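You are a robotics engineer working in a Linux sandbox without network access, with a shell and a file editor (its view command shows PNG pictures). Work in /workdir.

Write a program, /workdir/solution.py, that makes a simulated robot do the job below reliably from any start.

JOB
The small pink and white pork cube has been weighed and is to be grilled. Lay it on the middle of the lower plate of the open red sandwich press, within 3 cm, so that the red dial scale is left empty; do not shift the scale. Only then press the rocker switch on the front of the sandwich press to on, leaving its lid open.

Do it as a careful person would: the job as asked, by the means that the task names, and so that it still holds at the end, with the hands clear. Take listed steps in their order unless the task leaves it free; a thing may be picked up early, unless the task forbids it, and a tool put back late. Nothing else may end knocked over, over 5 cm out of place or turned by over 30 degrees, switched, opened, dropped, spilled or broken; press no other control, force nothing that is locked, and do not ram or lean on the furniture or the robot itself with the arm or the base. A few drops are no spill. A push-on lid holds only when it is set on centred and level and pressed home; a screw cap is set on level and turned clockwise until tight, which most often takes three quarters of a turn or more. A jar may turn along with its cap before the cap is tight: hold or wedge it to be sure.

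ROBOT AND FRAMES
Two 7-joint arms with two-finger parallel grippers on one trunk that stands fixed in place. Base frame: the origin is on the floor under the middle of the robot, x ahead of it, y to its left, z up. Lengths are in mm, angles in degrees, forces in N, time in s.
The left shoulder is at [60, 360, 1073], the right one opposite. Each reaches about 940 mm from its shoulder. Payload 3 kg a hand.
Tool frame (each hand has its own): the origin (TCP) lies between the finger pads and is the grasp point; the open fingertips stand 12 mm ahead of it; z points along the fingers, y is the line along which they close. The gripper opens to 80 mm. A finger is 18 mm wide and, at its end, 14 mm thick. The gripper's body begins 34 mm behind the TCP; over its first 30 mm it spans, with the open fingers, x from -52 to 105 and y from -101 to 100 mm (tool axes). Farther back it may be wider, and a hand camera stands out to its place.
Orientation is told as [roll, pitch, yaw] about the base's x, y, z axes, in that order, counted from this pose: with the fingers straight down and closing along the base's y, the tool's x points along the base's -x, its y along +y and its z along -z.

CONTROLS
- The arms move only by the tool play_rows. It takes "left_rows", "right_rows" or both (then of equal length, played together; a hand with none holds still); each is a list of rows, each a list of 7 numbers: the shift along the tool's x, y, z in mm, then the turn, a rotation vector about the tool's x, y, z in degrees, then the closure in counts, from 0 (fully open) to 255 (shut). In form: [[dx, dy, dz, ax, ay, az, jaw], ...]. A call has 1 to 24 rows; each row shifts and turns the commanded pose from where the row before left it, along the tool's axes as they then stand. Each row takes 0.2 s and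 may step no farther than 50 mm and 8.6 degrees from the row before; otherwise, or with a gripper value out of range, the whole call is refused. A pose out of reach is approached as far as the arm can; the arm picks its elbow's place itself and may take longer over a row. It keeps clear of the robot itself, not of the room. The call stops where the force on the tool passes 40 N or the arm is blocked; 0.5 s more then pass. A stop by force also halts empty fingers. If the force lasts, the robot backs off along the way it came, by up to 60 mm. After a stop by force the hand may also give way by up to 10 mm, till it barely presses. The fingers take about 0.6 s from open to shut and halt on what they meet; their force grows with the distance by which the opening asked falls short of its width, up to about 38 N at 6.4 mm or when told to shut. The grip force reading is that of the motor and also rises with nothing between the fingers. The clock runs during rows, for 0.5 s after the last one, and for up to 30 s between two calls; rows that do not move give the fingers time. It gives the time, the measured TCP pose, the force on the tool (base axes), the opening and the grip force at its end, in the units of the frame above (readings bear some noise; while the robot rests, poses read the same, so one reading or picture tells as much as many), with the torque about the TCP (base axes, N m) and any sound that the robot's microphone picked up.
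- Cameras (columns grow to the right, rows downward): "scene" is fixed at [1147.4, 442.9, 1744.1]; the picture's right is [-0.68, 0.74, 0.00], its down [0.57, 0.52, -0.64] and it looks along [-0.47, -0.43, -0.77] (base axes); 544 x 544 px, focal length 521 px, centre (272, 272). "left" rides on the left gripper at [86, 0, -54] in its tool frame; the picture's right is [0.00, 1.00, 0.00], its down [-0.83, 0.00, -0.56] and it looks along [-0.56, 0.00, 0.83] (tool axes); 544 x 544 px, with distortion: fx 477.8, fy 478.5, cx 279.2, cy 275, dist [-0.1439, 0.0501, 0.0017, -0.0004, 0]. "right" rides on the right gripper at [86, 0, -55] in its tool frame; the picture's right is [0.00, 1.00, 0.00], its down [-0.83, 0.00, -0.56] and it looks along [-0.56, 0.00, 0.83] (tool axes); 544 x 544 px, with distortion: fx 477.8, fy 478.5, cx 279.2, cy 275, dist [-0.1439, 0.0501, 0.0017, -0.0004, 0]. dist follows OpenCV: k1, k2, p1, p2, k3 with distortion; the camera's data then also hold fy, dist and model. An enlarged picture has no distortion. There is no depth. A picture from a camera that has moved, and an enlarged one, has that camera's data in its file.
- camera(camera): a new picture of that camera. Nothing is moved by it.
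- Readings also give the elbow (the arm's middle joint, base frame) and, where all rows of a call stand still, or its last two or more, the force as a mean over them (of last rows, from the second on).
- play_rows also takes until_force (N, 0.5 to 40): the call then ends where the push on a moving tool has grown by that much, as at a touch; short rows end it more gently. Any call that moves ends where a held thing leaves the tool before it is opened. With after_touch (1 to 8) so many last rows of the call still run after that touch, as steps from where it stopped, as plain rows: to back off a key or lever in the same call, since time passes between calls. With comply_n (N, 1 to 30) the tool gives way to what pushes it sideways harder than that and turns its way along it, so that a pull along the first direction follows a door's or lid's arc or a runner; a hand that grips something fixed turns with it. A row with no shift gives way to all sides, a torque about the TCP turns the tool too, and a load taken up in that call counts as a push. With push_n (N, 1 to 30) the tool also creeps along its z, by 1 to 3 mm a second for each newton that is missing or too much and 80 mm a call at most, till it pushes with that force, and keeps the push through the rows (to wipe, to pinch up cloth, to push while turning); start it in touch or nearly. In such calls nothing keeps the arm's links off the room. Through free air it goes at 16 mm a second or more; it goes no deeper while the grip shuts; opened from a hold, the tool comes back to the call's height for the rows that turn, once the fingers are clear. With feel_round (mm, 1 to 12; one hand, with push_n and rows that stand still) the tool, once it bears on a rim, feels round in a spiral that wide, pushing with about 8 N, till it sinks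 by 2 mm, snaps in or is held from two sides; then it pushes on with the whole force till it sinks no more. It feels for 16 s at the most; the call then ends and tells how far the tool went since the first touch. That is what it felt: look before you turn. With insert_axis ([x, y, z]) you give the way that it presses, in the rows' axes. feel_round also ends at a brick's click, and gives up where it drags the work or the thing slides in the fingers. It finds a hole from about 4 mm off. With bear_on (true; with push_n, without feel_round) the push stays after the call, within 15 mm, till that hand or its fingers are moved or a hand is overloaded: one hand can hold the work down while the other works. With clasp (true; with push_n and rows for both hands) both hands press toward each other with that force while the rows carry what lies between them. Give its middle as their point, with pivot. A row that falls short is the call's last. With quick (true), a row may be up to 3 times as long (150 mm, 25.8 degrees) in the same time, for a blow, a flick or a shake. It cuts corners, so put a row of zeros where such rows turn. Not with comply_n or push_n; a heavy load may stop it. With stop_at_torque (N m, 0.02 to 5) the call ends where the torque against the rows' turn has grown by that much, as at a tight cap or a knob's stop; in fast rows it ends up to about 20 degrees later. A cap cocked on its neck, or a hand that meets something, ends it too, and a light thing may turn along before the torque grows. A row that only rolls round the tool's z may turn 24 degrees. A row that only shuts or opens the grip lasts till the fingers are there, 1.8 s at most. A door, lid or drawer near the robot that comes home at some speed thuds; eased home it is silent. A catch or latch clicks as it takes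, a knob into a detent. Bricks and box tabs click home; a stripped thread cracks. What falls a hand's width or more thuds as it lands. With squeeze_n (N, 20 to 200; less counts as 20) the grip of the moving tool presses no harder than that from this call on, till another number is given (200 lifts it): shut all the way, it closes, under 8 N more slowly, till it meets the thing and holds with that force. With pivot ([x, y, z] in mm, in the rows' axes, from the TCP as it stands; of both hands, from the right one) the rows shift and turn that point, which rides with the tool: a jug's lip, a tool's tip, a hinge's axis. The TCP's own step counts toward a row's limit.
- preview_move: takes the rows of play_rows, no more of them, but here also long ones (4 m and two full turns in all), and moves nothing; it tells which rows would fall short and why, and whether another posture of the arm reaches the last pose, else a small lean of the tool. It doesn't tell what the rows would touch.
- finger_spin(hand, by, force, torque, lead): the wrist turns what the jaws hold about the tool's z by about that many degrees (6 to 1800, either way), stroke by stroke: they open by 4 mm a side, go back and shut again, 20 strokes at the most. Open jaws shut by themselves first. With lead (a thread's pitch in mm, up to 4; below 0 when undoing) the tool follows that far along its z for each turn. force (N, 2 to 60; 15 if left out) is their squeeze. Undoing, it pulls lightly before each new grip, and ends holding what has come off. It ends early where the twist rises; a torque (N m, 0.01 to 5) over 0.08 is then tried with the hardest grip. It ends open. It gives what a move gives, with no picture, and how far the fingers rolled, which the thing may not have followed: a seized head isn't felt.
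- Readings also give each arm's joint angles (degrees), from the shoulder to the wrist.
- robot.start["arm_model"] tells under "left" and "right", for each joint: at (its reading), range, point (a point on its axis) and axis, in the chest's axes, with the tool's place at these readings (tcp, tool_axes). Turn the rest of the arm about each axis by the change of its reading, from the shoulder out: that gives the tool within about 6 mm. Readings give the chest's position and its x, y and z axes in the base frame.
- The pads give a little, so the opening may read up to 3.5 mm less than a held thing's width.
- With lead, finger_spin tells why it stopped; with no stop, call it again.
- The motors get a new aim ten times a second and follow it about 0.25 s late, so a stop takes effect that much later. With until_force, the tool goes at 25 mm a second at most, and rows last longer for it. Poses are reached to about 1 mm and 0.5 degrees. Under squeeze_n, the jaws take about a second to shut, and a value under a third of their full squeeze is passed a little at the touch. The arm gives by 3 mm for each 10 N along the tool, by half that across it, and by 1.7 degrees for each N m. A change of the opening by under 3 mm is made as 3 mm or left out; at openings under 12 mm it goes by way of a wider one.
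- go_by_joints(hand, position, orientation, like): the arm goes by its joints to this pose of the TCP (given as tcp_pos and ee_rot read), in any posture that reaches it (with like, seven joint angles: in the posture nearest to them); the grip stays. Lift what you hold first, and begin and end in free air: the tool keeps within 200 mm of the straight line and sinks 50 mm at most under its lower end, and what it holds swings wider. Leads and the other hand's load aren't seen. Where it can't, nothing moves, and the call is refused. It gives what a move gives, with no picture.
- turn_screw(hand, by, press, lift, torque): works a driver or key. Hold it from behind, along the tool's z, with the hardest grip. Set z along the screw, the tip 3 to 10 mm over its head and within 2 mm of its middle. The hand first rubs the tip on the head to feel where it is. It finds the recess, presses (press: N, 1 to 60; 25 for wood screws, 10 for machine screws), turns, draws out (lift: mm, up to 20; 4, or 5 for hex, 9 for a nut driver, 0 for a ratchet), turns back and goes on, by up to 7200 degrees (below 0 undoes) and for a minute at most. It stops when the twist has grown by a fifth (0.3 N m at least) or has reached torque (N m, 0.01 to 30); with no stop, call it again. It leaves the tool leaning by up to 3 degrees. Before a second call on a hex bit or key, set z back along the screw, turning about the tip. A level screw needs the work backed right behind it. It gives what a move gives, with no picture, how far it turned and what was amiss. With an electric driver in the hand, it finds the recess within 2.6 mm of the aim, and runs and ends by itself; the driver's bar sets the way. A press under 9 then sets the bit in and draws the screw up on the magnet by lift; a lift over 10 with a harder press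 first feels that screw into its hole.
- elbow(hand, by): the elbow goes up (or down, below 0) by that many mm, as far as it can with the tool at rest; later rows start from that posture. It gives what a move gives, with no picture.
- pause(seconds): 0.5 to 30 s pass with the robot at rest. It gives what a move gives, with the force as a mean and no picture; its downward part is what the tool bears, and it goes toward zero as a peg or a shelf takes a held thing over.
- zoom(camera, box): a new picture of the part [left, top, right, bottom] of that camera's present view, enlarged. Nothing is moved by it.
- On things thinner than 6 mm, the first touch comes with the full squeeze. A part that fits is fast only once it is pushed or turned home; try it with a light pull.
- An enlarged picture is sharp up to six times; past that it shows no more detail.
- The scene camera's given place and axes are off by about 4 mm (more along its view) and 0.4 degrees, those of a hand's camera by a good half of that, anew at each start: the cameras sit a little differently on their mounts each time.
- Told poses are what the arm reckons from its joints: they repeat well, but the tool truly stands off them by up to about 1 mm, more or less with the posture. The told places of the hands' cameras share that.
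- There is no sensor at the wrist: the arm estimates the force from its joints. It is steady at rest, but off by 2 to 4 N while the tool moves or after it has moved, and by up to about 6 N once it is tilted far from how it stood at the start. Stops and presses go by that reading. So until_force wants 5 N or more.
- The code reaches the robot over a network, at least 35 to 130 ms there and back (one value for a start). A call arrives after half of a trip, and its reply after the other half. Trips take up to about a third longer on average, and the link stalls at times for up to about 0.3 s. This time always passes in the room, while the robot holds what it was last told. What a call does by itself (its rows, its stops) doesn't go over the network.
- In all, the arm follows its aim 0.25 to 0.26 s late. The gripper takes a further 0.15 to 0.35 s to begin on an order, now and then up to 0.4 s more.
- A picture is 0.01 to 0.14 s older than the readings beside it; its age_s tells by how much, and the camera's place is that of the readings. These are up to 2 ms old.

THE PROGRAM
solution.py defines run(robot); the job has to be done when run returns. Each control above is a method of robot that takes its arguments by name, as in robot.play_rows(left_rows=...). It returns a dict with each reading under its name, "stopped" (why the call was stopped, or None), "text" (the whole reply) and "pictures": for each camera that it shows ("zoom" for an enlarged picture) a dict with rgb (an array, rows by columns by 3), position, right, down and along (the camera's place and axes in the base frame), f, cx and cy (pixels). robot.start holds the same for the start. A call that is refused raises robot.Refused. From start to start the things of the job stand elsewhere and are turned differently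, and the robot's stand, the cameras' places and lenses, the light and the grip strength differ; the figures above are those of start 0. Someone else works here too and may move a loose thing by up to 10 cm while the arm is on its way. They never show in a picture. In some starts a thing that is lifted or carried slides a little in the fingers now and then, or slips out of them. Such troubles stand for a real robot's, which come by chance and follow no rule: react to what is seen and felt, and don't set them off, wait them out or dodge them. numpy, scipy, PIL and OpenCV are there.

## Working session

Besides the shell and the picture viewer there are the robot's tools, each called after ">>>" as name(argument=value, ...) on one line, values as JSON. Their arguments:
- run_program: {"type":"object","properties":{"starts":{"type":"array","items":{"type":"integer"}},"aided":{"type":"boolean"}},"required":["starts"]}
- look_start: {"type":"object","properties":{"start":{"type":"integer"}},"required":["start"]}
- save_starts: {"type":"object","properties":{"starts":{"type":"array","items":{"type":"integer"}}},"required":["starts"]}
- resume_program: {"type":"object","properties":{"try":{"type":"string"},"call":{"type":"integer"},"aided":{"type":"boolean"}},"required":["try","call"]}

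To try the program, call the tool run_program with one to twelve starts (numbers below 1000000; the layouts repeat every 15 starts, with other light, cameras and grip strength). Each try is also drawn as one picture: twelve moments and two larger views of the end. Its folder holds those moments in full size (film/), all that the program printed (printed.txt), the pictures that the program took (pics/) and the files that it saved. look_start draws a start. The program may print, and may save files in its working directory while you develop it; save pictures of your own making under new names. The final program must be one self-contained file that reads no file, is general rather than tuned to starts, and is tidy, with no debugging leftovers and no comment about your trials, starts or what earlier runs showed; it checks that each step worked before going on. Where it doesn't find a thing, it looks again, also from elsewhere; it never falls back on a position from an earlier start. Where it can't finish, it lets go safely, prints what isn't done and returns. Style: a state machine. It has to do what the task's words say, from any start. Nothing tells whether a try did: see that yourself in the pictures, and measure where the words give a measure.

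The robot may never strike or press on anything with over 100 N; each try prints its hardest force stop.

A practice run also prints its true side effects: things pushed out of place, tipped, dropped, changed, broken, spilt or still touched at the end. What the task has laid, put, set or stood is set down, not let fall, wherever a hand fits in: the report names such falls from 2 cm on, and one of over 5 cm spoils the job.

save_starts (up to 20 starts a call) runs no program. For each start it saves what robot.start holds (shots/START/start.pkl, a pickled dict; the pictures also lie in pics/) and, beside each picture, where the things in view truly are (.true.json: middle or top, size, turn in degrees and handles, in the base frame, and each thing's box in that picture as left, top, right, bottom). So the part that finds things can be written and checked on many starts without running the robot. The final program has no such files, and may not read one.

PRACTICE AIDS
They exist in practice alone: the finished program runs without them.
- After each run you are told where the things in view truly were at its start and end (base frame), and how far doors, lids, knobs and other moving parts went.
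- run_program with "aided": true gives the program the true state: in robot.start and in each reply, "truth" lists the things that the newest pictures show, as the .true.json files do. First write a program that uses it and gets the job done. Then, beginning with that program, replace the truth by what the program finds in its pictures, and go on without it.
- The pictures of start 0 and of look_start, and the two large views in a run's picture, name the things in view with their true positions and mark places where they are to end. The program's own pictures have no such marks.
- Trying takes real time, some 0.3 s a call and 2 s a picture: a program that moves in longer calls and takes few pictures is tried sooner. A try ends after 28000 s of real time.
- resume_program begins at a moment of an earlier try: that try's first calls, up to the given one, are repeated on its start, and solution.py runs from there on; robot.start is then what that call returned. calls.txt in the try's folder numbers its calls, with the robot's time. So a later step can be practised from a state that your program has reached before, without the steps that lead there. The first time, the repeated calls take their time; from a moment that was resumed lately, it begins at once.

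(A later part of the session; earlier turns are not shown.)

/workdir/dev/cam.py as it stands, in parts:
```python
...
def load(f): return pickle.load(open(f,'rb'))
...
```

```bash
cd /workdir; cat dev/p2_see.py
```

```text
# ---------------------------------------------------------------------------------- seeing

def rounded_box(low, high, radius):
    """Points whose hull is a box with rounded edges."""
    low, high = np.array(low, float) + radius, np.array(high, float) - radius
    ways = np.array([way for way in product((0, 1), repeat=3) if any(way)], float)
    ways *= radius / np.linalg.norm(ways, axis=1, keepdims=True)
    return np.concatenate([np.where(np.array(corner) > 0, high, low) + ways * corner
                           for corner in product((-1, 1), repeat=3)])


def rounded_slab(half_x, half_y, radius, z):
    """The outline of a level rectangle with round corners."""
    return [(sx * (half_x - radius + radius * np.cos(a)), sy * (half_y - radius + radius * np.sin(a)), z)
            for sx, sy in product((-1, 1), repeat=2) for a in np.linspace(0, np.pi / 2, 4)]


# A shape is a list of convex parts: (points, is it red, the way it faces if it is one-sided).
# Later parts cover earlier ones, as they do when the thing is seen from above.
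PRESS_SHAPE = [(rounded_box((-115, -150, 11), (115, 150, 47), 16), True, None),
               (rounded_box(*ROCKER_BOX, 1), True, None),
               (rounded_box((-98, -135, 46), (98, 135, 58), 2), False, None)]
SCALE_SHAPE = [(np.array(rounded_slab(80, 63, 8, 14) + rounded_slab(66, 61, 8, 165)), True, None),
               (np.array(rounded_slab(63, 58, 8, 166)), False, None),
               (np.array([(72 * np.cos(a), y, 89 + 72 * np.sin(a)) for y in (-70, -61)
                          for a in np.linspace(0, 2 * np.pi, 17)]), False, (0, -1, 0)),
               (np.array(rounded_slab(94, 79, 22, 198) + rounded_slab(100, 85, 26, 213)), False, None)]
CUBE_POINTS = rounded_box((-13.5, -13.5, 0), (13.5, 13.5, 24), 2.5)


class View:
    """A picture without distortion, its camera, and maps of the colours that matter."""

    def __init__(self, picture, fingers=()):
        self.position = np.array(picture["position"], float)
        self.axes = np.array([picture["right"], picture["down"], picture["along"]], float)
        self.focal = np.array([picture["f"], picture.get("fy", picture["f"])], float)
        self.centre = np.array([picture["cx"], picture["cy"]], float) - 0.5
        rgb = np.ascontiguousarray(picture["rgb"], np.uint8)
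        if picture.get("dist") is not None:
            lens = np.r_[np.c_[np.diag(self.focal), self.centre], [[0, 0, 1]]]
            rgb = cv2.undistort(rgb, lens, np.array(picture["dist"], float))
        self.rgb = cv2.GaussianBlur(rgb.astype(np.float32), (0, 0), 0.7)
        self.free = np.ones(rgb.shape[:2], np.uint8)
        for points in fingers:
            self.hide(points)

        hue, saturation, value = cv2.split(cv2.cvtColor(self.rgb, cv2.COLOR_RGB2HSV))
        hue = wrap(hue)
        redness = np.minimum.reduce([(saturation - 0.52) / 0.08, (14 - np.abs(hue)) / 3, (value - 35) / 15])
        self.red = np.clip(redness, -1, 1)
        self.pink = (np.abs(hue - 2) < 16) & (saturation > 0.22) & (saturation < 0.7) & (value > 70)
        self.white = (saturation <= 0.25) & (value > 135)

    def depth(self, points):
        return (points - self.position) @ self.axes[2]

    def project(self, points):
        seen = (np.asarray(points) - self.position) @ self.axes.T
        return seen[..., :2] / np.maximum(seen[..., 2:], 5) * self.focal + self.centre

    def outline(self, points):
        return cv2.convexHull(self.project(points).astype(np.float32))[:, 0]

    def hide(self, points):
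        """Leave out of every fit what a convex thing covers in this view."""
        cv2.fillConvexPoly(self.free, self.outline(points).round().astype(np.int32), 0)

    def sample(self, image, pixels):
        pixels = pixels.astype(np.float32).reshape(1, -1, 2)
        return cv2.remap(image, pixels, None, cv2.INTER_LINEAR)[0]


def polish(score, place, mm, degrees):
    """The place near the given one with the highest score."""
    def moved(by):
        return Place(place.x + by[0] * mm, place.y + by[1] * mm, place.z, place.yaw + by[2] * degrees)

    best = minimize(lambda by: -score(moved(by)), np.zeros(3), method="Nelder-Mead",
                    options={"initial_simplex": np.r_[np.zeros((1, 3)), np.eye(3)], "xatol": 0.03,
                             "fatol": np.inf, "maxfev": 150})
    return moved(best.x)


class RedFit:
    """Lays the shape of a red appliance over the red in some views."""

    def __init__(self, shape, views, shrink=1):
        self.shape, self.views, self.shrink = shape, views, shrink
        self.maps = [cv2.resize(view.red * view.free, None, fx=1 / shrink, fy=1 / shrink,
                                interpolation=cv2.INTER_AREA) for view in views]

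    def draw(self, place, view, size):
        """Where the thing would show red (255) and where it would show other colours (second plane)."""
        canvas = np.zeros((*size, 2), np.uint8)
        for points, red, facing in self.shape:
            points = place.to_base(points)
            if facing is not None and (view.position - points[0]) @ place.axes @ facing < 0:
                continue
            corners = ((view.outline(points) + 0.5) / self.shrink - 0.5) * 16
            cv2.fillConvexPoly(canvas, corners.astype(np.int32), (255, 0) if red else (0, 255), shift=4)
        return canvas

    def tally(self, place):
        """How well the red agrees, and how much red there should be, in pixels."""
        agreement = area = 0.0
        for view, red in zip(self.views, self.maps):
            should_be_red, should_not = cv2.split(self.draw(place, view, red.shape))
            count = cv2.countNonZero(should_be_red)
            if count:
                agreement += cv2.mean(red, should_be_red)[0] * count
                agreement -= cv2.mean(np.maximum(red, 0), should_not)[0] * cv2.countNonZero(should_not)
                area += cv2.mean(np.abs(red), should_be_red)[0] * count
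        return agreement * self.shrink ** 2, area * self.shrink ** 2

    def score(self, place):
        return self.tally(place)[0]


def fit_appliance(shape, views, guesses):
    """The place of a red appliance, sought from the guesses; None where it isn't clearly seen."""
    coarse, fine = RedFit(shape, views, shrink=4), RedFit(shape, views)
    likely = sorted(guesses, key=coarse.score, reverse=True)[:8]
    place = max((polish(coarse.score, guess, 15, 8) for guess in likely), key=coarse.score)
    place = polish(fine.score, polish(fine.score, place, 5, 2), 2, 1)
    agreement, area = fine.tally(place)
    return place if area > 1500 and agreement > 0.55 * area else None


def counter_grid(step, yaws):
    return [Place(x, y, COUNTER_Z, yaw)
            for x in np.arange(560, 1010, step) for y in np.arange(-450, 460, step) for yaw in yaws]


def cube_outline_contrast(view, cube):
    """How sharply the colour changes across the cube's outline, at points along it that are in view."""
    corners = view.outline(cube.to_base(CUBE_POINTS))
    corners = np.r_[corners, corners[:1]]
    run = np.r_[0, np.cumsum(np.linalg.norm(np.diff(corners, axis=0), axis=1))]
    marks = np.linspace(0, run[-1], 72, endpoint=False)
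    rim = np.c_[np.interp(marks, run, corners[:, 0]), np.interp(marks, run, corners[:, 1])]
    along = np.roll(rim, -1, axis=0) - np.roll(rim, 1, axis=0)
    outward = along[:, ::-1] * (1, -1) / np.linalg.norm(along, axis=1, keepdims=True)
    outward *= np.sign(np.sum(outward * (rim - rim.mean(axis=0)))) * max(1.2, run[-1] / 90)
    change = view.sample(view.rgb, rim - outward) - view.sample(view.rgb, rim + outward)
    contrast = np.maximum(change[:, :2].max(axis=1), 0)
    return contrast[view.sample(view.free, rim + outward) > 0]


def fit_cube(view, guess, reach):
    """The cube within reach of a guess, and how sure that is, from 0 to 1."""
    def score(cube):
        return np.log1p(cube_outline_contrast(view, cube) / 15).sum()

    offsets = np.linspace(-reach, reach, 7)
    guesses = [Place(guess.x + dx, guess.y + dy, guess.z, yaw)
               for dx, dy, yaw in product(offsets, offsets, range(0, 90, 18))]
    likely = sorted(guesses, key=score, reverse=True)[:4]
    cube = max((polish(score, start, 2, 6) for start in likely), key=score)

    contrast = cube_outline_contrast(view, cube)
    inside = np.zeros_like(view.free)
    cv2.fillConvexPoly(inside, view.outline(cube.to_base(CUBE_POINTS)).round().astype(np.int32), 1)
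    inside = (inside & view.free) > 0
    if len(contrast) < 45 or not inside.any():
        return cube, 0.0
    return cube, float(np.mean(np.clip(contrast / 30, 0, 1)) * (view.pink | view.white)[inside].mean())


def cube_hints(view, spots, count):
    """Those of the spots where the view shows a small pink and white patch on another ground."""
    middles = spots + (0, 0, CUBE_SIZE[2] / 2)
    pixels, per_mm = view.project(middles), view.focal[0] / np.maximum(view.depth(middles), 50)
    limit = np.array(view.free.shape[::-1])

    def share(mask, outer, inner=0):
        total, sums, areas = cv2.integral(mask.astype(np.uint8) * view.free), [], []
        for half in (outer, inner):
            (x0, y0), (x1, y1) = (np.clip(pixels + sign * half * per_mm[:, None] + 0.5, 0, limit)
                                  .round().astype(int).T for sign in (-1, 1))
            sums.append(total[y1, x1] - total[y0, x1] - total[y1, x0] + total[y0, x0])
            areas.append((x1 - x0) * (y1 - y0))
        return (sums[0] - sums[1]) / np.maximum(areas[0] - areas[1], 1)

    either = view.pink | view.white
    pinkness = share(view.pink, 17) - share(view.pink, 34, 23)
    strength = share(either, 12) - share(either, 34, 23) + np.minimum(2 * pinkness, 0.5)
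    strength[pinkness < 0.03] = 0
    hints = []
    while len(hints) < count and strength.max() > 0.55:
        hints.append(spots[strength.argmax()])
        strength[np.linalg.norm(spots - hints[-1], axis=1) < 35] = 0
    return hints


def resting_spots(scale, press, room):
    """Points, a few mm apart, of the surfaces on which the cube can lie."""
    def patch(place, low, high, z):
        spots = place.to_base(list(product(np.arange(low[0], high[0] + 1, 5),
                                           np.arange(low[1], high[1] + 1, 5), [0])))
        return spots + (0, 0, z - place.z)

    counter = patch(room, (-300, -640), (230, 500), COUNTER_Z)
    for place, half in ((scale, (80, 63)), (press, (115, 150))):
        counter = counter[(np.abs(place.to_local(counter)[:, :2]) > half).any(axis=1)]
    return np.r_[patch(scale, (-90, -75), (90, 75), PAN_Z),
                 patch(press, (-105, -140), (120, 140), PLATE_Z), counter]
```

```bash
cd /workdir; cat dev/p3_plan.py; cat dev/ev2.py; cat dev/tune.py; cat dev/ev3.py
```

```text
# ---------------------------------------------------------------------------------- planning

def box_skin(low, high, step):
    """Points spread over the faces of a box."""
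    ticks = [np.linspace(a, b, int(np.ceil((b - a) / step)) + 1) for a, b in zip(low, high)]
    points = np.array(list(product(*ticks)))
    return points[(np.isclose(points, low) | np.isclose(points, high)).any(axis=1)]


def hand_balls(hand):
    """The hand without its fingers, as balls (x, y, z, radius) in the tool's frame."""
    side = SIDE[hand]
    skin = [box_skin((-17, -97, -101), (17, 97, -38), 18),                      # palm
            box_skin((-48, -14, -75), (-30, 14, -46), 18),                      # box on the palm
            [(x, y, z) for x, z in ((78, -59), (94, -51), (102, -66), (87, -76))
             for y in (-12, 0, 12)]]                                            # camera
    balls = [(*point, 4) for part in skin for point in part]
    balls += [(40, 0, -86, 12), (60, 0, -77, 12)]                               # camera's stalk
    balls += [(0, 0, z, 48) for z in range(-130, -260, -25)]                    # wrist
    balls += [(x, side * y, -128, 26) for x, y in ((-28, 66), (-47, 47), (-66, 28), (-40, 40))]
    return np.array(balls, float)


def finger_points(opening):
    """Edges of both fingers in the tool's frame."""
    outline = [(0, 12), (7, 12), (14, 12), (0, 2), (14, 2), (14, -7), (21, -17), (27, -27)]
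    return np.array([(x, side * (opening / 2 + y), z)
                     for x in (-9, 0, 9) for side in (-1, 1) for y, z in outline], float)


class Obstacles:
    """Upright boxes that the arms have to keep clear of."""

    def __init__(self, groups):
        boxes = [(place, *np.array(box, float)) for place, group in groups for box in group]
        self.axes = np.array([place.axes for place, _, _ in boxes])
        self.middles = np.array([place.to_base((low + high) / 2) for place, low, high in boxes])
        self.halves = np.array([(high - low) / 2 for _, low, high in boxes])

    def distances(self, points):
        """From each point to the nearest box; below zero inside one."""
        beyond = np.abs((points - self.middles[:, None]) @ self.axes) - self.halves[:, None]
        outside = np.linalg.norm(np.maximum(beyond, 0), axis=2)
        return (outside + np.minimum(beyond.max(axis=2), 0)).min(axis=0)


class ArmModel:
    """Joints and shape of one arm."""

    STRETCHED = 40.0        # least bend of the elbow that is planned with
    JOINT_MARGIN = 6.0
    FINGER_ALLOWANCE = 6.0  # the fingers may come this much nearer to things than the hand

    def __init__(self, hand, start):
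        model = start["arm_model"][hand]
        chest, chest_axes = np.array(start["chest position"]), np.array(start["chest axes"])
        self.at = np.array(model["at"], float)
        self.points = np.array(model["point"]) @ chest_axes + chest
        self.axes = np.array(model["axis"]) @ chest_axes
        self.axes /= np.linalg.norm(self.axes, axis=1, keepdims=True)
        self.tcp = np.array(model["tcp"]) @ chest_axes + chest
        self.tool = (np.array(model["tool_axes"]) @ chest_axes).T
        self.low, self.high = np.array(model["range"]).T
        self.low, self.high = self.low + self.JOINT_MARGIN, self.high - self.JOINT_MARGIN
        self.low[3] = self.STRETCHED
        self.shoulder = self.points[0]
        self.balls = hand_balls(hand)

    def bearing(self, point):
        """The direction from the shoulder to a point, as a yaw."""
        return np.degrees(np.arctan2(point[1] - self.shoulder[1], point[0] - self.shoulder[0]))

    def forward(self, joints):
        """The joints' points and axes, the TCP and the tool's axes."""
        turns = Rotation.from_rotvec(self.axes * np.radians(joints - self.at)[:, None]).as_matrix()
        turn, shift = np.eye(3), np.zeros(3)
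        points, axes = np.empty((7, 3)), np.empty((7, 3))
        for i in range(7):
            points[i], axes[i] = turn @ self.points[i] + shift, turn @ self.axes[i]
            turn = turn @ turns[i]
            shift = points[i] - turn @ self.points[i]
        return points, axes, turn @ self.tcp + shift, turn @ self.tool

    def follow(self, joints, pose):
        """The joint angles near the given ones that reach a pose, or None."""
        wanted = tool_axes(pose)
        for _ in range(12):
            points, axes, tcp, tool = self.forward(joints)
            turn = Rotation.from_matrix(wanted @ tool.T).as_rotvec()
            error = np.r_[(pose[:3] - tcp) / 300, turn]
            if np.abs(error).max() < 0.004:
                return joints if np.all((joints >= self.low) & (joints <= self.high)) else None
            jacobian = np.c_[np.cross(axes, tcp - points) / 300, axes].T
            step = jacobian.T @ np.linalg.solve(jacobian @ jacobian.T + 1e-3 * np.eye(6), error)
            joints = joints + np.degrees(step) / max(1, np.abs(step).max() / 0.3)
        return None

    def hand_clearance(self, pose, opening, obstacles):
        axes = tool_axes(pose)
        body = obstacles.distances(self.balls[:, :3] @ axes.T + pose[:3]) - self.balls[:, 3]
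        fingers = obstacles.distances(finger_points(opening) @ axes.T + pose[:3])
        return min(body.min(), fingers.min() + self.FINGER_ALLOWANCE)

    def arm_clearance(self, joints, obstacles):
        points, axes, _, _ = self.forward(joints)
        elbow, wrist, across = points[3], points[5], axes[5]
        forearm = [wrist + (elbow - wrist) * share + across * offset
                   for share in np.linspace(0, 1, 9) for offset in (-45, 0, 45)]
        return obstacles.distances(np.array(forearm)).min() - 62

    def trace(self, joints, poses, opening, obstacles):
        """Follow straight legs through the poses: the last joint angles, and the clearances.

        Where a pose is out of reach, the joint angles are None.
        """
        clearances = []
        for start, goal in zip(poses, poses[1:]):
            count = steps_between(start, goal, 25, 10)
            for pose in np.linspace(start, goal, count + 1)[1:]:
                joints = self.follow(joints, pose)
                if joints is None:
                    return None, clearances
                if obstacles is not None:
                    clearances.append(min(self.hand_clearance(pose, opening, obstacles),
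                                          self.arm_clearance(joints, obstacles)))
        return joints, clearances
exec(open('dev/p1_head.py').read()+open('dev/p2_see.py').read()+open('dev/p3_plan.py').read())
import pickle,json,time,sys
def truth(s):
    t={x['name']:x for x in json.load(open(f'shots/{s}/pics/000_scene.true.json'))['things']}
    c=t['pork cube'];p=t['second sandwich press plate']
    return Place(*c['centre'][:2],PAN_Z,c['yaw']),Place(*p['top'][:2],COUNTER_Z,p['yaw']+90),Place(*c['centre'][:2],COUNTER_Z,c['yaw']+90)
def hv(st,h):
    pose=np.r_[st[h+'_tcp_pos'],st[h+'_ee_rot']]; F=finger_points(st[h+'_grip_width'])
    return View(st['pictures'][h],[F[F[:,1]*s>0]@tool_axes(pose).T+pose[:3] for s in (-1,1)])
def overlay(v,items):
    im=v.rgb[:,:,::-1].astype(np.uint8).copy()
    im[v.free==0]//=2
    for shape,pl in items:
        for pts,red,f in shape:
            cv2.polylines(im,[(v.outline(pl.to_base(pts))*16).astype(np.int32)],True,(0,255,0) if red else (255,255,0),1,cv2.LINE_AA,4)
    return im
if __name__=='__main__':
    ims=[]
    for s in (2,3,4,5):
        st=pickle.load(open(f'shots/{s}/start.pkl','rb')); cube,press,scale=truth(s)
        for v in (hv(st,'right'),hv(st,'left')):
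            ims.append(overlay(v,[(PRESS_SHAPE,press),(SCALE_SHAPE,scale),([(CUBE_POINTS,1,0)],cube)]))
        ims.append(cv2.cvtColor(((hv(st,'right').red+1)*127).astype(np.uint8),cv2.COLOR_GRAY2BGR))
    cv2.imwrite('dev/v.jpg',np.hstack([np.vstack(ims[i:i+3]) for i in range(0,12,3)]))
exec(open('dev/ev2.py').read().split("if __name__")[0])
import glob
data=[]
for d in sorted(glob.glob('runs/00[67]_start*')):
    s=int(d.split('start')[1]); V=[]
    for n,h in (('L','left'),('R','right')):
        k=pickle.load(open(f'{d}/{n}.pkl','rb')); st=dict(k['state']); st['pictures']={h:k['pic']}; V.append(hv(st,h))
    data.append((s,V,truth(s)))
def scale_shape(p):
    bx,by0,by1,tx,ty0,ty1,dr,dy,dz,z0,z1=p
    def slab(hx,y0,y1,z): return [(x,y+(y0+y1)/2,zz) for x,y,zz in rounded_slab(hx,(y1-y0)/2,8,z)]
    return [(np.array(slab(bx,by0,by1,z0)+slab(tx,ty0,ty1,z1)),True,None),(np.array(slab(tx-3,ty0+3,ty1-3,z1+1)),False,None),
      (np.array([(dr*np.cos(a),y,dz+dr*np.sin(a)) for a in np.linspace(0,2*np.pi,16,endpoint=False) for y in (-70,dy)]),False,(0,-1,0)),SCALE_SHAPE[3]]
def press_shape(p):
    hx,hy,z0,z1,r,px,py,pz0,pz1=p
    return [(rounded_box((-hx,-hy,z0),(hx,hy,z1),r),True,None),PRESS_SHAPE[1],(rounded_box((-px,-py,pz0),(px,py,pz1),2),False,None)]
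if __name__=='__main__':
    ims=[overlay(v,[(PRESS_SHAPE,T[1]),(SCALE_SHAPE,T[2])]) for s,V,T in data[:24:6] for v in V]
    cv2.imwrite('dev/v.jpg',np.hstack([np.vstack([i[::-1,::-1] for i in ims[i:i+2]]) for i in range(0,8,2)]))
    for mk,p,idx in ((scale_shape,[80,-62,65,70,-55,55,70,-55,88,8,163],2),(press_shape,[115,150,10,48,17,103,138,46,57],1)):
        if idx==1:
            for s,V,T in data:
                for v in V:
                    for pts,_,_ in SCALE_SHAPE: v.hide(T[2].to_base(pts))
        fits=[(RedFit(None,V),T[idx]) for s,V,T in data]
        def sc(p):
            sh=mk(p);t=0
            for f,pl in fits: f.shape=sh; t+=f.score(pl)
            return t
        p=np.array(p,float);b=sc(p)
        for st in (4,2,2,1,1):
            for i in range(len(p)):
                for sg in (1,-1):
                    for _ in range(3):
                        q=p.copy();q[i]+=sg*st;v=sc(q)
                        if v>b:p,b=q,v
                        else:break
        print(p,b)
exec(open('dev/tune.py').read().split("if __name__")[0])
for s,V,(cube,press,scale) in data:
    t0=time.time()
    sc=fit_appliance(SCALE_SHAPE,V,counter_grid(45,range(0,360,45)))
    q1=RedFit(SCALE_SHAPE,V).tally(sc or scale)
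    t1=time.time()
    res=[]
    for v in V:
        for h in cube_hints(v,resting_spots(sc,press,press),4):
            c,q=fit_cube(v,Place(*h,0),12); res.append((round(q,2),int(c.z),round(c.x-cube.x,1),round(c.y-cube.y,1),round(wrap(c.yaw-cube.yaw,90))))
    t2=time.time()
    for v in V:
        for pts,_,_ in SCALE_SHAPE: v.hide(sc.to_base(pts))
    pr=fit_appliance(PRESS_SHAPE,V,counter_grid(30,(-30,-10,10,30)))
    q2=RedFit(PRESS_SHAPE,V).tally(pr or press)
    d=lambda a,b:None if a is None else np.round([a.x-b.x,a.y-b.y,wrap(a.yaw-b.yaw)],1)
    print(s,d(sc,scale),round(q1[0]/q1[1],2),d(pr,press),round(q2[0]/q2[1],2),np.round([t1-t0,t2-t1,time.time()-t2],1),str(res).replace('np.float64','').replace(' ',''))
```

```bash
cd /workdir; sed -i '1s/.*/exec(open("dev\/tune.py").read().split("\\nif __name__")[0])/' dev/ev3.py; head -2 dev/ev3.py; time python3 dev/ev3.py
```

```text
exec(open("dev/tune.py").read().split("\nif __name__")[0])
for s,V,(cube,press,scale) in data:
15 [0.7 1.  1.2] 0.95 [ 1.3 -2.2  0. ] 0.93 [1.2 1.1 1.4] [(0.94,1081,(-2.4),(0.5),-4),(0.92,1081,(-2.2),(0.5),-4),(0.34,880,(191.5),(14.4),-19),(0.92,1081,(-2.6),(0.9),-3),(0.87,1081,(4.4),(0.4),0),(0.87,1081,(4.4),(0.3),0),(0.87,1081,(4.3),(0.3),0),(0.12,880,(194.1),(-93.8),44)]
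16 [0.1 3.  1.9] 0.94 [ 4.9  0.9 -0.2] 0.92 [1.6 1.1 1.9] [(0.91,1081,(9.7),(-6.5),-14),(0.88,1081,(8.7),(-7.2),0),(0.11,1081,(-54.8),(69.8),-4),(0.0,880,(291.5),(-288.1),8),(0.92,1081,(-2.0),(2.2),1),(0.05,1081,(-87.2),(-10.0),5),(0.91,1081,(-2.0),(2.3),0),(0.15,880,(231.2),(148.3),-30)]
17 [2.8 1.4 0.1] 0.83 [-1.3  2.9  0.2] 0.94 [1.1 1.4 1.3] [(0.08,880,(362.6),(-240.1),-18),(0.41,1081,(-37.4),(55.3),28),(0.13,880,(-119.1),(161.2),42),(0.0,1081,(2.3),(1.6),-40),(0.08,880,(316.7),(98.2),4),(0.93,1081,(4.6),(2.0),1),(0.05,880,(272.8),(165.9),36),(0.4,880,(372.5),(-165.6),-4)]
18 [-1.1  2.4  0.6] 0.73 [ 3.9 -0.6 -0.4] 0.91 [1.5 0.7 0.9] [(0.94,1081,(11.4),(-12.6),-3),(0.37,880,(358.5),(-273.9),-27),(0.37,880,(358.4),(-273.7),-27),(0.94,1081,(11.5),(-12.7),-2),(0.75,1081,(-5.6),(0.7),5),(0.23,880,(348.9),(-133.7),0),(0.26,880,(371.2),(-209.1),0),(0.74,1081,(-5.7),(0.7),5)]
19 [-1.   0.6  1. ] 0.93 [-4.8 -1.4  0.1] 0.93 [0.9 0.6 0.9] [(0.94,1081,(-5.2),(-0.2),-1),(0.29,880,(312.1),(-188.6),-18),(0.93,1081,(-5.2),(-0.2),-1),(0.33,1081,(-54.9),(27.6),13),(0.2,1081,(-94.2),(-51.9),42),(0.88,1081,(2.4),(-0.3),1),(0.88,1081,(2.5),(-0.3),0),(0.3,880,(305.9),(-231.3),22)]
20 [-1.3  3.9  0.1] 0.95 [ 1.3  3.9 -0. ] 0.93 [0.9 0.6 0.9] [(0.4,880,(382.4),(3.9),10),(0.33,880,(312.3),(-162.9),-17),(0.5,880,(333.8),(-4.5),1),(0.4,880,(383.6),(3.4),9),(0.96,1081,(-1.5),(1.5),-2),(0.17,1081,(-72.8),(-15.5),-26),(0.96,1081,(-1.5),(1.5),-2),(0.32,880,(345.7),(-166.1),39)]
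21 [3.1 0.8 2.1] 0.94 [ 5.8 -0.1 -0.2] 0.91 [1.  0.8 1.2] [(0.98,1081,(11.7),(-10.5),0),(0.97,1081,(11.7),(-10.5),0),(0.68,880,(257.0),(-97.6),-10),(0.37,1081,(-30.5),(26.1),-15),(0.94,1081,(8.0),(7.2),-2),(0.36,880,(268.4),(-182.7),28),(0.36,880,(279.8),(-287.4),23),(0.94,1081,(8.0),(7.2),-3)]
22 [3.3 6.8 2.7] 0.94 [-0.7  3.8  0.6] 0.99 [1.1 0.8 1. ] [(0.23,880,(-170.5),(160.8),-44),(0.2,880,(-119.2),(37.7),-28),(0.2,880,(-107.0),(95.1),41),(0.36,1081,(-15.3),(62.7),39),(0.27,880,(231.3),(37.4),10),(0.96,1081,(5.5),(2.3),0),(0.96,1081,(5.5),(2.2),0),(0.18,1081,(-85.9),(1.5),39)]
23 [-1.5  0.1  0.6] 0.91 [-3.6 -3.8 -0.2] 0.96 [1.1 0.8 1.5] [(0.95,1081,(-0.8),(-4.7),-3),(0.95,1081,(-0.9),(-4.7),-3),(0.94,1081,(-0.8),(-4.7),-2),(0.17,880,(236.6),(-27.9),18),(0.89,1081,(-7.6),(-3.0),-5),(0.89,1081,(-7.6),(-3.0),-5),(0.89,1081,(-7.5),(-2.9),-5),(0.16,880,(249.6),(-140.8),45)]
24 [-1.5  6.1  0.1] 0.93 [-1.9  6.7 -0.1] 0.93 [1.2 1.1 1.3] [(0.36,880,(294.4),(-258.9),39),(0.33,880,(326.4),(-161.2),-44),(0.35,880,(390.3),(-259.3),10),(0.52,880,(345.2),(-1.1),-38),(0.86,1081,(0.8),(4.1),0),(0.06,880,(251.1),(162.7),5),(0.25,880,(403.7),(-208.1),-2),(0.31,880,(428.9),(-177.6),9)]
25 [ 3.2  1.4 -0.4] 0.91 [1.  0.7 0.3] 0.92 [1.5 1.1 1.3] [(0.91,1081,(4.8),(-6.1),0),(0.91,1081,(4.8),(-6.1),0),(0.16,880,(357.9),(-223.6),-26),(0.91,1081,(4.8),(-6.0),1),(0.92,1081,(12.2),(6.2),-2),(0.92,1081,(12.2),(6.3),-2),(0.92,1081,(12.1),(6.2),-2),(0.23,880,(305.4),(18.7),37)]
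26 [ 0.6 -3.1 -0.9] 0.76 [ 2.2 -2.1 -0. ] 0.86 [0.9 0.8 1.3] [(0.25,880,(261.8),(-289.1),40),(0.41,880,(401.7),(-12.3),-44),(0.46,880,(301.4),(-278.1),25),(0.47,880,(334.8),(-182.4),16),(0.89,1081,(-3.0),(-2.1),3),(0.12,880,(244.2),(99.3),6),(0.13,1081,(-75.1),(-26.1),5),(0.51,880,(319.8),(150.4),17)]
27 [ 2.5 -5.5  0.5] 0.93 [ 4.2 -0.9 -0.2] 0.94 [1.2 0.6 0.9] [(0.12,880,(-116.8),(26.3),2),(0.79,1081,(17.0),(-21.8),4),(0.11,880,(-102.6),(113.3),35),(0.79,1081,(16.9),(-21.7),4),(0.86,1081,(-1.3),(-4.6),2),(0.86,1081,(-1.3),(-4.6),3),(0.19,1081,(-94.8),(-50.4),-6),(0.14,880,(331.1),(163.4),11)]
28 [0.7 0.4 0.4] 0.93 [-2.8  0.5  0.2] 0.96 [0.9 0.6 0.9] [(0.94,1081,(-4.5),(7.2),10),(0.35,880,(359.7),(-98.2),35),(0.94,1081,(-4.7),(7.3),10),(0.07,880,(299.1),(-366.4),-4),(0.94,1081,(3.5),(3.7),-3),(0.11,880,(323.0),(184.4),-18),(0.07,880,(314.9),(215.8),-14),(0.94,1081,(3.5),(3.7),-3)]
29 [-1.4  2.7 -0.2] 0.94 [ 0.4 -0.5 -0.4] 0.96 [1.  0.7 0.9] [(0.93,1081,(4.4),(-5.4),-3),(0.26,880,(248.6),(-393.7),42),(0.12,880,(-170.8),(89.6),43),(0.09,880,(253.6),(-332.0),2),(0.93,1081,(5.1),(5.0),2),(0.3,880,(183.7),(-202.6),21),(0.94,1081,(5.2),(5.1),3),(0.44,880,(272.9),(-280.0),31)]
30 [-1.1  1.2  0.6] 0.94 [-1.3  0.5  1. ] 0.91 [1.  0.6 0.9] [(0.94,1081,(0.3),(-5.4),-2),(0.93,1081,(0.2),(-5.3),-2),(0.12,880,(-62.3),(132.1),22),(0.3,880,(276.2),(-59.1),-1),(0.94,1081,(5.5),(1.8),0),(0.94,1081,(5.6),(1.8),-1),(0.15,1081,(-98.6),(-10.7),6),(0.25,880,(200.4),(-187.4),-36)]
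31 [5.  2.1 1.5] 0.95 [3.  5.1 0. ] 0.97 [0.9 0.6 0.9] [(0.12,1081,(-33.2),(70.6),-8),(0.23,1081,(6.0),(3.6),-3),(0.12,1081,(-50.7),(94.6),20),(0.51,880,(12.3),(-225.5),-24),(0.93,1081,(2.7),(-0.0),2),(0.93,1081,(2.7),(-0.0),2),(0.07,880,(132.9),(21.3),30),(0.11,880,(294.4),(163.2),1)]
32 [ 0.6 -1.6 -0.2] 0.78 [ 3.7 -1.4  0.2] 0.86 [0.8 0.7 1. ] [(0.05,880,(381.3),(-263.2),-17),(0.25,1081,(-23.7),(37.2),28),(0.0,1081,(15.6),(-18.5),2),(0.2,880,(341.0),(17.0),-33),(0.92,1081,(-6.0),(-2.8),3),(0.92,1081,(-6.0),(-2.8),3),(0.07,880,(260.5),(105.2),-27),(0.36,880,(330.5),(-87.0),-6)]
33 [-4.1  0.   1.4] 0.82 [-6.  -0.  -0.3] 0.94 [0.8 0.6 0.9] [(0.92,1081,(-5.4),(0.4),0),(0.27,880,(337.2),(-259.1),-37),(0.92,1081,(-5.5),(0.4),-1),(0.28,880,(335.7),(-258.7),-35),(0.75,1081,(-9.4),(-2.0),6),(0.74,1081,(-9.5),(-1.9),5),(0.63,880,(1.0),(-185.6),11)]
45 [ 4.  -0.2  1.1] 0.96 [ 3.2  1.2 -0.1] 0.93 [0.9 0.6 0.9] [(0.95,1081,(14.4),(-12.3),-2),(0.94,1081,(14.4),(-12.2),-2),(0.09,880,(-178.0),(132.0),-18),(0.95,1081,(14.4),(-12.2),-2),(0.93,1081,(-0.7),(-2.3),-1),(0.93,1081,(-0.8),(-2.3),-1),(0.18,1081,(-62.1),(3.0),7),(0.2,880,(177.9),(26.7),1)]
47 [ 1.  -1.  -1.3] 0.72 [6.5 2.3 0.6] 0.89 [0.9 0.6 0.9] [(0.23,1081,(-1.4),(9.8),29),(0.0,1081,(24.6),(-24.1),34),(0.43,880,(398.8),(-272.2),-38),(0.35,880,(333.4),(-284.4),-26),(0.9,1081,(-2.1),(-1.3),3),(0.09,880,(295.4),(133.7),13),(0.9,1081,(-2.1),(-1.3),3),(0.35,880,(334.6),(-85.8),-3)]
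48 [ 0.9 -0.1  0.6] 0.83 [-0.8  1.8  0.1] 0.96 [0.8 0.6 0.9] [(0.89,1081,(-1.8),(1.5),-1),(0.89,1081,(-1.9),(1.5),-1),(0.39,880,(287.5),(-24.2),-40),(0.31,880,(327.3),(-56.2),-40),(0.9,1081,(3.8),(1.5),3),(0.9,1081,(3.8),(1.4),3),(0.36,880,(352.8),(-136.6),2),(0.04,880,(348.3),(104.4),-43)]
56 [ 0.7 -1.4  0.9] 0.78 [-0.7 -1.6  0.1] 0.94 [0.9 0.6 1. ] [(0.34,880,(289.6),(-269.7),20),(0.37,880,(330.5),(-181.4),28),(0.34,880,(289.7),(-269.6),20),(0.46,880,(348.4),(-18.2),32),(0.93,1081,(0.6),(-1.0),2),(0.01,880,(219.4),(142.4),2),(0.14,1081,(-70.2),(-34.0),1),(0.43,880,(342.6),(-121.8),-14)]
59 [-1.3  2.2  0.6] 0.95 [-0.3 -0.2 -0. ] 0.95 [0.9 0.6 0.9] [(0.91,1081,(-2.6),(2.9),-6),(0.91,1081,(-2.5),(2.8),-6),(0.23,1081,(-36.3),(34.6),-22),(0.04,880,(246.9),(-394.9),30),(0.87,1081,(6.6),(4.4),1),(0.87,1081,(6.9),(4.5),1),(0.15,1081,(-88.2),(-31.0),24),(0.11,880,(221.4),(-296.1),-17)]
real	1m11.611s
user	1m11.345s
sys	0m0.540s
```

```bash
cd /workdir; cat dev/lib.py | head -70; cat dev/mp.py; ls runs/003_start0 runs/003_start0/pics; cat runs/003_start0/printed.txt | head -60
```

```text
import numpy as np, cv2, pickle
from scipy.spatial.transform import Rotation as Rot
R0=np.diag([-1.,1,-1])
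def rpy2R(r): return Rot.from_euler('xyz',r,degrees=True).as_matrix()@R0
def R2rpy(R): return Rot.from_matrix(R@R0).as_euler('xyz',degrees=True)
def ori(yaw,tilt,roll=0):
    return Rot.from_euler('z',yaw,degrees=True).as_matrix()@Rot.from_euler('y',-tilt,degrees=True).as_matrix()@Rot.from_euler('x',roll,degrees=True).as_matrix()@R0
class B:
    def __init__(s,robot):
        s.r=robot; s.last=robot.start; s.jaw={'left':0,'right':0}; s.n=0
    def pose(s,h): return np.array(s.last[h+'_tcp_pos'],float),rpy2R(s.last[h+'_ee_rot'])
    def rows(s,h,p,R,step=40,ang=8):
        p0,Ra=s.pose(h); p=np.array(p,float)
        rv=Rot.from_matrix(Ra.T@R).as_rotvec(degrees=True)
        n=max(1,int(np.ceil(max(np.linalg.norm(p-p0)/step,np.linalg.norm(rv)/ang))))
        out=[];Rc=Ra
        for i in range(n):
            out.append([*map(float,Rc.T@(p-p0)/n),*map(float,rv/n),s.jaw[h]])
            Rc=Rc@Rot.from_rotvec(rv/n,degrees=True).as_matrix()
        return out
    def move(s,h,p,R,step=40,ang=8,**k):
        rows=s.rows(h,p,R,step,ang)
        for i in range(0,len(rows),24):
            s.last=s.r.play_rows(**{h+'_rows':rows[i:i+24]},**k)
            if s.last['stopped']: print('STOP',s.last['stopped']); break
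        print('move',h,np.round(p,1),'->',s.last[h+'_tcp_pos'],s.last[h+'_ee_rot'],'F',s.last[h+'_wrist_force'],'q',s.last[h+'_joint angles'])
        return s.last
    def grip(s,h,c,n=1,**k):
        s.jaw[h]=int(c); s.last=s.r.play_rows(**{h+'_rows':[[0,0,0,0,0,0,int(c)]]*n},**k)
        print('grip',h,c,s.last[h+'_grip_width'],s.last[h+'_gripper_force'],s.last['stopped'])
        return s.last
    def snap(s,cam,name,box=None):
        r=s.r.camera(camera=cam) if box is None else s.r.zoom(camera=cam,box=box)
        pickle.dump({'pic':r['pictures'][cam if box is None else 'zoom'],'state':{k:v for k,v in s.last.items() if k!='pictures'}},open(name+'.pkl','wb'))
        return r
def thing(r,name):
    return next((t for t in r['truth'] if t['name']==name),None)
import sys,cv2,numpy as np,glob
# usage: mp.py out cols flip files...
out,cols,flip=sys.argv[1],int(sys.argv[2]),int(sys.argv[3])
ims=[]
for f in sys.argv[4:]:
    im=cv2.imread(f); im=cv2.resize(im,(544,544))
    if flip and 'scene' not in f: im=im[::-1,::-1].copy()
    cv2.putText(im,'/'.join(f.split('/')[-3::2]),(4,16),0,.5,(0,255,0),1); ims.append(im)
while len(ims)%cols: ims.append(np.zeros_like(ims[0]))
cv2.imwrite(out,np.vstack([np.hstack(ims[i:i+cols]) for i in range(0,len(ims),cols)]))
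runs/003_start0:
calls.txt
film
film.png
front.pkl
front_shut_z.pkl
front_z.pkl
pics
printed.txt
prof.pkl
prof_z.pkl
room_l.pkl
room_l2.pkl
room_r.pkl
scale_side.pkl
scale_top.pkl
scene_on.pkl
solution.py
sw_near.pkl
sw_off.pkl
sw_off_z.pkl
sw_on.pkl
sw_on_z.pkl
sw_touch.pkl

runs/003_start0/pics:
000_left.json
000_left.png
000_right.json
000_right.png
000_scene.json
000_scene.png
003_left.json
003_left.png
004_zoom.json
004_zoom.png
007_left.json
007_left.png
008_zoom.json
008_zoom.png
010_zoom.json
010_zoom.png
014_left.json
014_left.png
016_left.json
016_left.png
019_right.json
019_right.png
021_right.json
021_right.png
023_right.json
023_right.png
028_left.json
028_left.png
029_zoom.json
029_zoom.png
033_left.json
033_left.png
035_left.json
035_left.png
039_left.json
039_left.png
040_zoom.json
040_zoom.png
041_scene.json
041_scene.png
move right [ 450 -200 1230] -> [450.1, -200.2, 1230.1] [0.0, -0.1, -0.1] F [1.1, 0.1, 0.9] q [9.9, -25.2, 9.8, 120.6, 4.1, 84.2, 18.5]
move left [ 450  200 1350] -> [448.7, 200.1, 1350.4] [0.2, -55.8, -90.2] F [2.7, 2.1, 3.3] q [29.4, -32.9, -21.0, 121.5, 44.1, 80.1, -83.8]
move right [ 450 -200 1230] -> [449.8, -200.2, 1230.5] [0.1, 0.0, 90.3] F [-1.9, 0.1, 1.7] q [25.3, -24.7, -2.3, 120.5, -1.0, 84.2, -67.1]
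grip right 255 0.0 29.4 None
grip right 0 80.0 0.0 None
move left [ 450  250 1300] -> [450.3, 250.4, 1300.0] [-0.1, -30.1, 0.2] F [0.6, -0.7, -0.8] q [-15.1, -48.1, 22.4, 133.5, 15.9, 62.2, 1.3]
move left [ 450  250 1300] -> [450.4, 249.4, 1299.5] [-0.1, -45.0, 19.8] F [4.6, -3.8, 0.8] q [-24.3, -58.6, 33.3, 140.7, 13.5, 49.8, 20.9]
move right [ 500 -230 1150] -> [499.7, -229.8, 1149.2] [0.1, -45.2, 0.2] F [-0.5, -1.9, 0.3] q [-6.3, -38.2, 25.6, 158.0, 5.5, 13.9, 15.5]
move right [ 500 -230 1300] -> [500.6, -229.7, 1300.7] [0.0, -24.9, -0.1] F [0.4, -2.5, 1.7] q [-4.9, -32.9, 17.7, 123.2, 4.9, 64.0, 11.0]
move right [ 750 -230 1300] -> [709.0, -229.4, 1300.9] [0.2, -0.2, -0.1] F [-2.6, 0.1, 1.3] q [4.2, 39.0, 21.2, 26.8, -14.4, 115.1, 14.8]
move right [ 400 -350 1250] -> [399.6, -351.1, 1250.3] [-0.1, 0.2, -0.1] F [-1.4, -0.1, 0.1] q [-18.3, -39.7, 13.2, 127.6, 8.3, 91.4, -7.8]
move left [ 650  100 1100] -> [650.3, 99.6, 1100.0] [0.2, -9.9, -0.1] F [1.0, 0.1, 0.8] q [-30.2, 21.1, 62.5, 101.5, -27.1, 62.0, 40.7]
move left [700  30 925] -> [699.7, 30.7, 925.8] [0.1, -19.8, 0.2] F [1.5, -0.1, 0.4] q [-7.4, 41.0, 42.3, 97.3, -54.3, 43.3, 62.0]
grip left 255 0.0 29.2 None
move left [737.4  30.  909.2] -> [737.2, 30.0, 908.7] [0.1, -19.8, -0.3] F [0.5, -1.9, 0.7] q [-4.5, 47.5, 40.0, 88.3, -54.4, 44.7, 58.0]
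move left [762.4  30.  909.2] -> [758.4, 28.7, 907.6] [0.1, -19.8, 0.0] F [-7.2, -0.6, -1.8] q [-2.6, 50.7, 39.1, 82.4, -53.6, 46.4, 55.7]
t: 37.7
left_tcp_pos: [758.4, 28.7, 907.6]
left_ee_rot: [0.1, -19.8, 0.0]
left_wrist_force: [-7.2, -0.6, -1.8]
left_torque: [-0.18, 0.24, -0.03]
left_grip_width: 0.0
left_gripper_force: 29.4
left_joint angles: [-2.6, 50.7, 39.1, 82.4, -53.6, 46.4, 55.7]
left_elbow: [347.1, 321.1, 1223.9]
right_tcp_pos: [399.1, -350.7, 1250.8]
right_ee_rot: [-0.1, 0.2, -0.1]
right_wrist_force: [-0.7, -0.5, 3.0]
right_torque: [0.1, -0.13, 0.02]
right_grip_width: 80.0
right_gripper_force: 0.0
right_joint angles: [-18.3, -39.6, 13.3, 127.6, 8.2, 91.5, -7.8]
right_elbow: [-67.1, -298.0, 1367.9]
left joints allow a turn about the tool's z of: [270.0, -110.0]
chest position: [-0.4, 0.1, 1073.0]
chest axes: [[1.0, 0.0, 0.0003], [0.0, 1.0, 0.0], [-0.0003, 0.0, 1.0]]
heard: click
{'name': 'sandwich press switch', 'centre': [772.0, 27.0, 907.0], 'handles': [[771.0, 27.0, 900.0]], 'moves': 'turns', 'axis': [0.01, -1.0, 0.0], 'pivot': [774.0, 27.0, 908.0], 'now': 7.0, 'shut_open': [-7.0, 7.0]}
move left [700  30 925] -> [704.6, 32.1, 926.8] [0.1, -20.4, 0.2] F [2.7, -0.2, 0.2] q [-7.4, 41.2, 42.1, 96.9, -54.8, 42.9, 62.0]
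grip left 0 80.0 0.0 None
```

```bash
cd /workdir; P=runs/003_start0/pics; python3 dev/mp.py dev/v.jpg 3 1 $P/028_left.png $P/033_left.png $P/035_left.png $P/039_left.png $P/040_zoom.png $P/029_zoom.png; python3 -c "
import pickle
st=pickle.load(open('shots/0/start.pkl','rb')); print(st.keys()); print(st['pictures']['left'].keys())
k=pickle.load(open('runs/003_start0/sw_on.pkl','rb')); print(k['state'].keys()); print(k['pic'].keys())
k=pickle.load(open('runs/003_start0/sw_on_z.pkl','rb'));  print({a:b for a,b in k['pic'].items() if a!='rgb'})
"; python3 -c "
import json
for t in json.load(open('shots/0/pics/000_scene.true.json'))['things']: print(t)
"
```

```text
dict_keys(['stopped', 'text', 't', 'left_tcp_pos', 'left_ee_rot', 'left_wrist_force', 'left_torque', 'left_grip_width', 'left_gripper_force', 'left_joint angles', 'left_elbow', 'right_tcp_pos', 'right_ee_rot', 'right_wrist_force', 'right_torque', 'right_grip_width', 'right_gripper_force', 'right_joint angles', 'right_elbow', 'chest position', 'chest axes', 'pictures', 'arm_model'])
dict_keys(['position', 'right', 'down', 'along', 'f', 'cx', 'cy', 'fy', 'dist', 'model', 'age_s', 'rgb'])
dict_keys(['stopped', 'text', 't', 'left_tcp_pos', 'left_ee_rot', 'left_wrist_force', 'left_mean force', 'left_torque', 'left_grip_width', 'left_gripper_force', 'left_joint angles', 'left_elbow', 'right_tcp_pos', 'right_ee_rot', 'right_wrist_force', 'right_mean force', 'right_torque', 'right_grip_width', 'right_gripper_force', 'right_joint angles', 'right_elbow', "left joints allow a turn about the tool's z of", 'chest position', 'chest axes', 'truth'])
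dict_keys(['position', 'right', 'down', 'along', 'f', 'cx', 'cy', 'fy', 'dist', 'model', 'age_s', 'rgb'])
{'position': array([603.9,  31.5, 947.7]), 'right': array([-2.3e-03,  1.0e+00, -3.0e-04]), 'down': array([0.5811, 0.0016, 0.8139]), 'along': array([ 0.8139,  0.0017, -0.5811]), 'f': 1570.6, 'cx': 268.9, 'cy': -147.9, 'age_s': 0.029}
{'name': 'pork cube', 'centre': [844.0, -229.0, 1093.0], 'size': [28.0, 26.0, 24.0], 'yaw': -36.0, 'tilt': 0, 'foot_top_z': [1081.0, 1105.0], 'box': [107, 203, 125, 223]}
{'name': 'second sandwich press plate', 'top': [889.0, 140.0, 938.0], 'size': [250.0, 179.0], 'yaw': -90.0}
{'name': 'sandwich press switch', 'centre': [769.0, 30.0, 908.0], 'handles': [[767.0, 30.0, 901.0]], 'moves': 'turns', 'axis': [0.0, -1.0, 0.0], 'pivot': [771.0, 30.0, 908.0], 'now': -7.0, 'shut_open': [-7.0, 7.0]}
{'name': 'dial scale', 'centre': [846.0, -231.0, 962.0], 'size': [160.0, 135.0, 165.0], 'yaw': 54.0, 'tilt': 0, 'foot_top_z': [880.0, 1045.0], 'box': [86, 246, 172, 317]}
{'name': 'scale pan', 'centre': [844.0, -229.0, 1080.0], 'moves': 'slides', 'axis': [0.0, 0.0, -1.0], 'now': 0.2, 'shut_open': [-3.0, 24.0], 'box': [65, 174, 168, 264]}
{'name': 'calculator', 'centre': [710.0, -420.0, 890.0], 'size': [100.0, 145.0, 20.0], 'yaw': -80.0, 'tilt': 0, 'foot_top_z': [880.0, 900.0], 'box': [164, 197, 169, 207]}
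{'name': 'right cake case door', 'centre': [838.0, 520.0, 1060.0], 'handles': [[825.0, 410.0, 1050.0]], 'moves': 'slides', 'axis': [0.0, 1.0, 0.0], 'now': 0.0, 'shut_open': [0.0, 240.0]}
```

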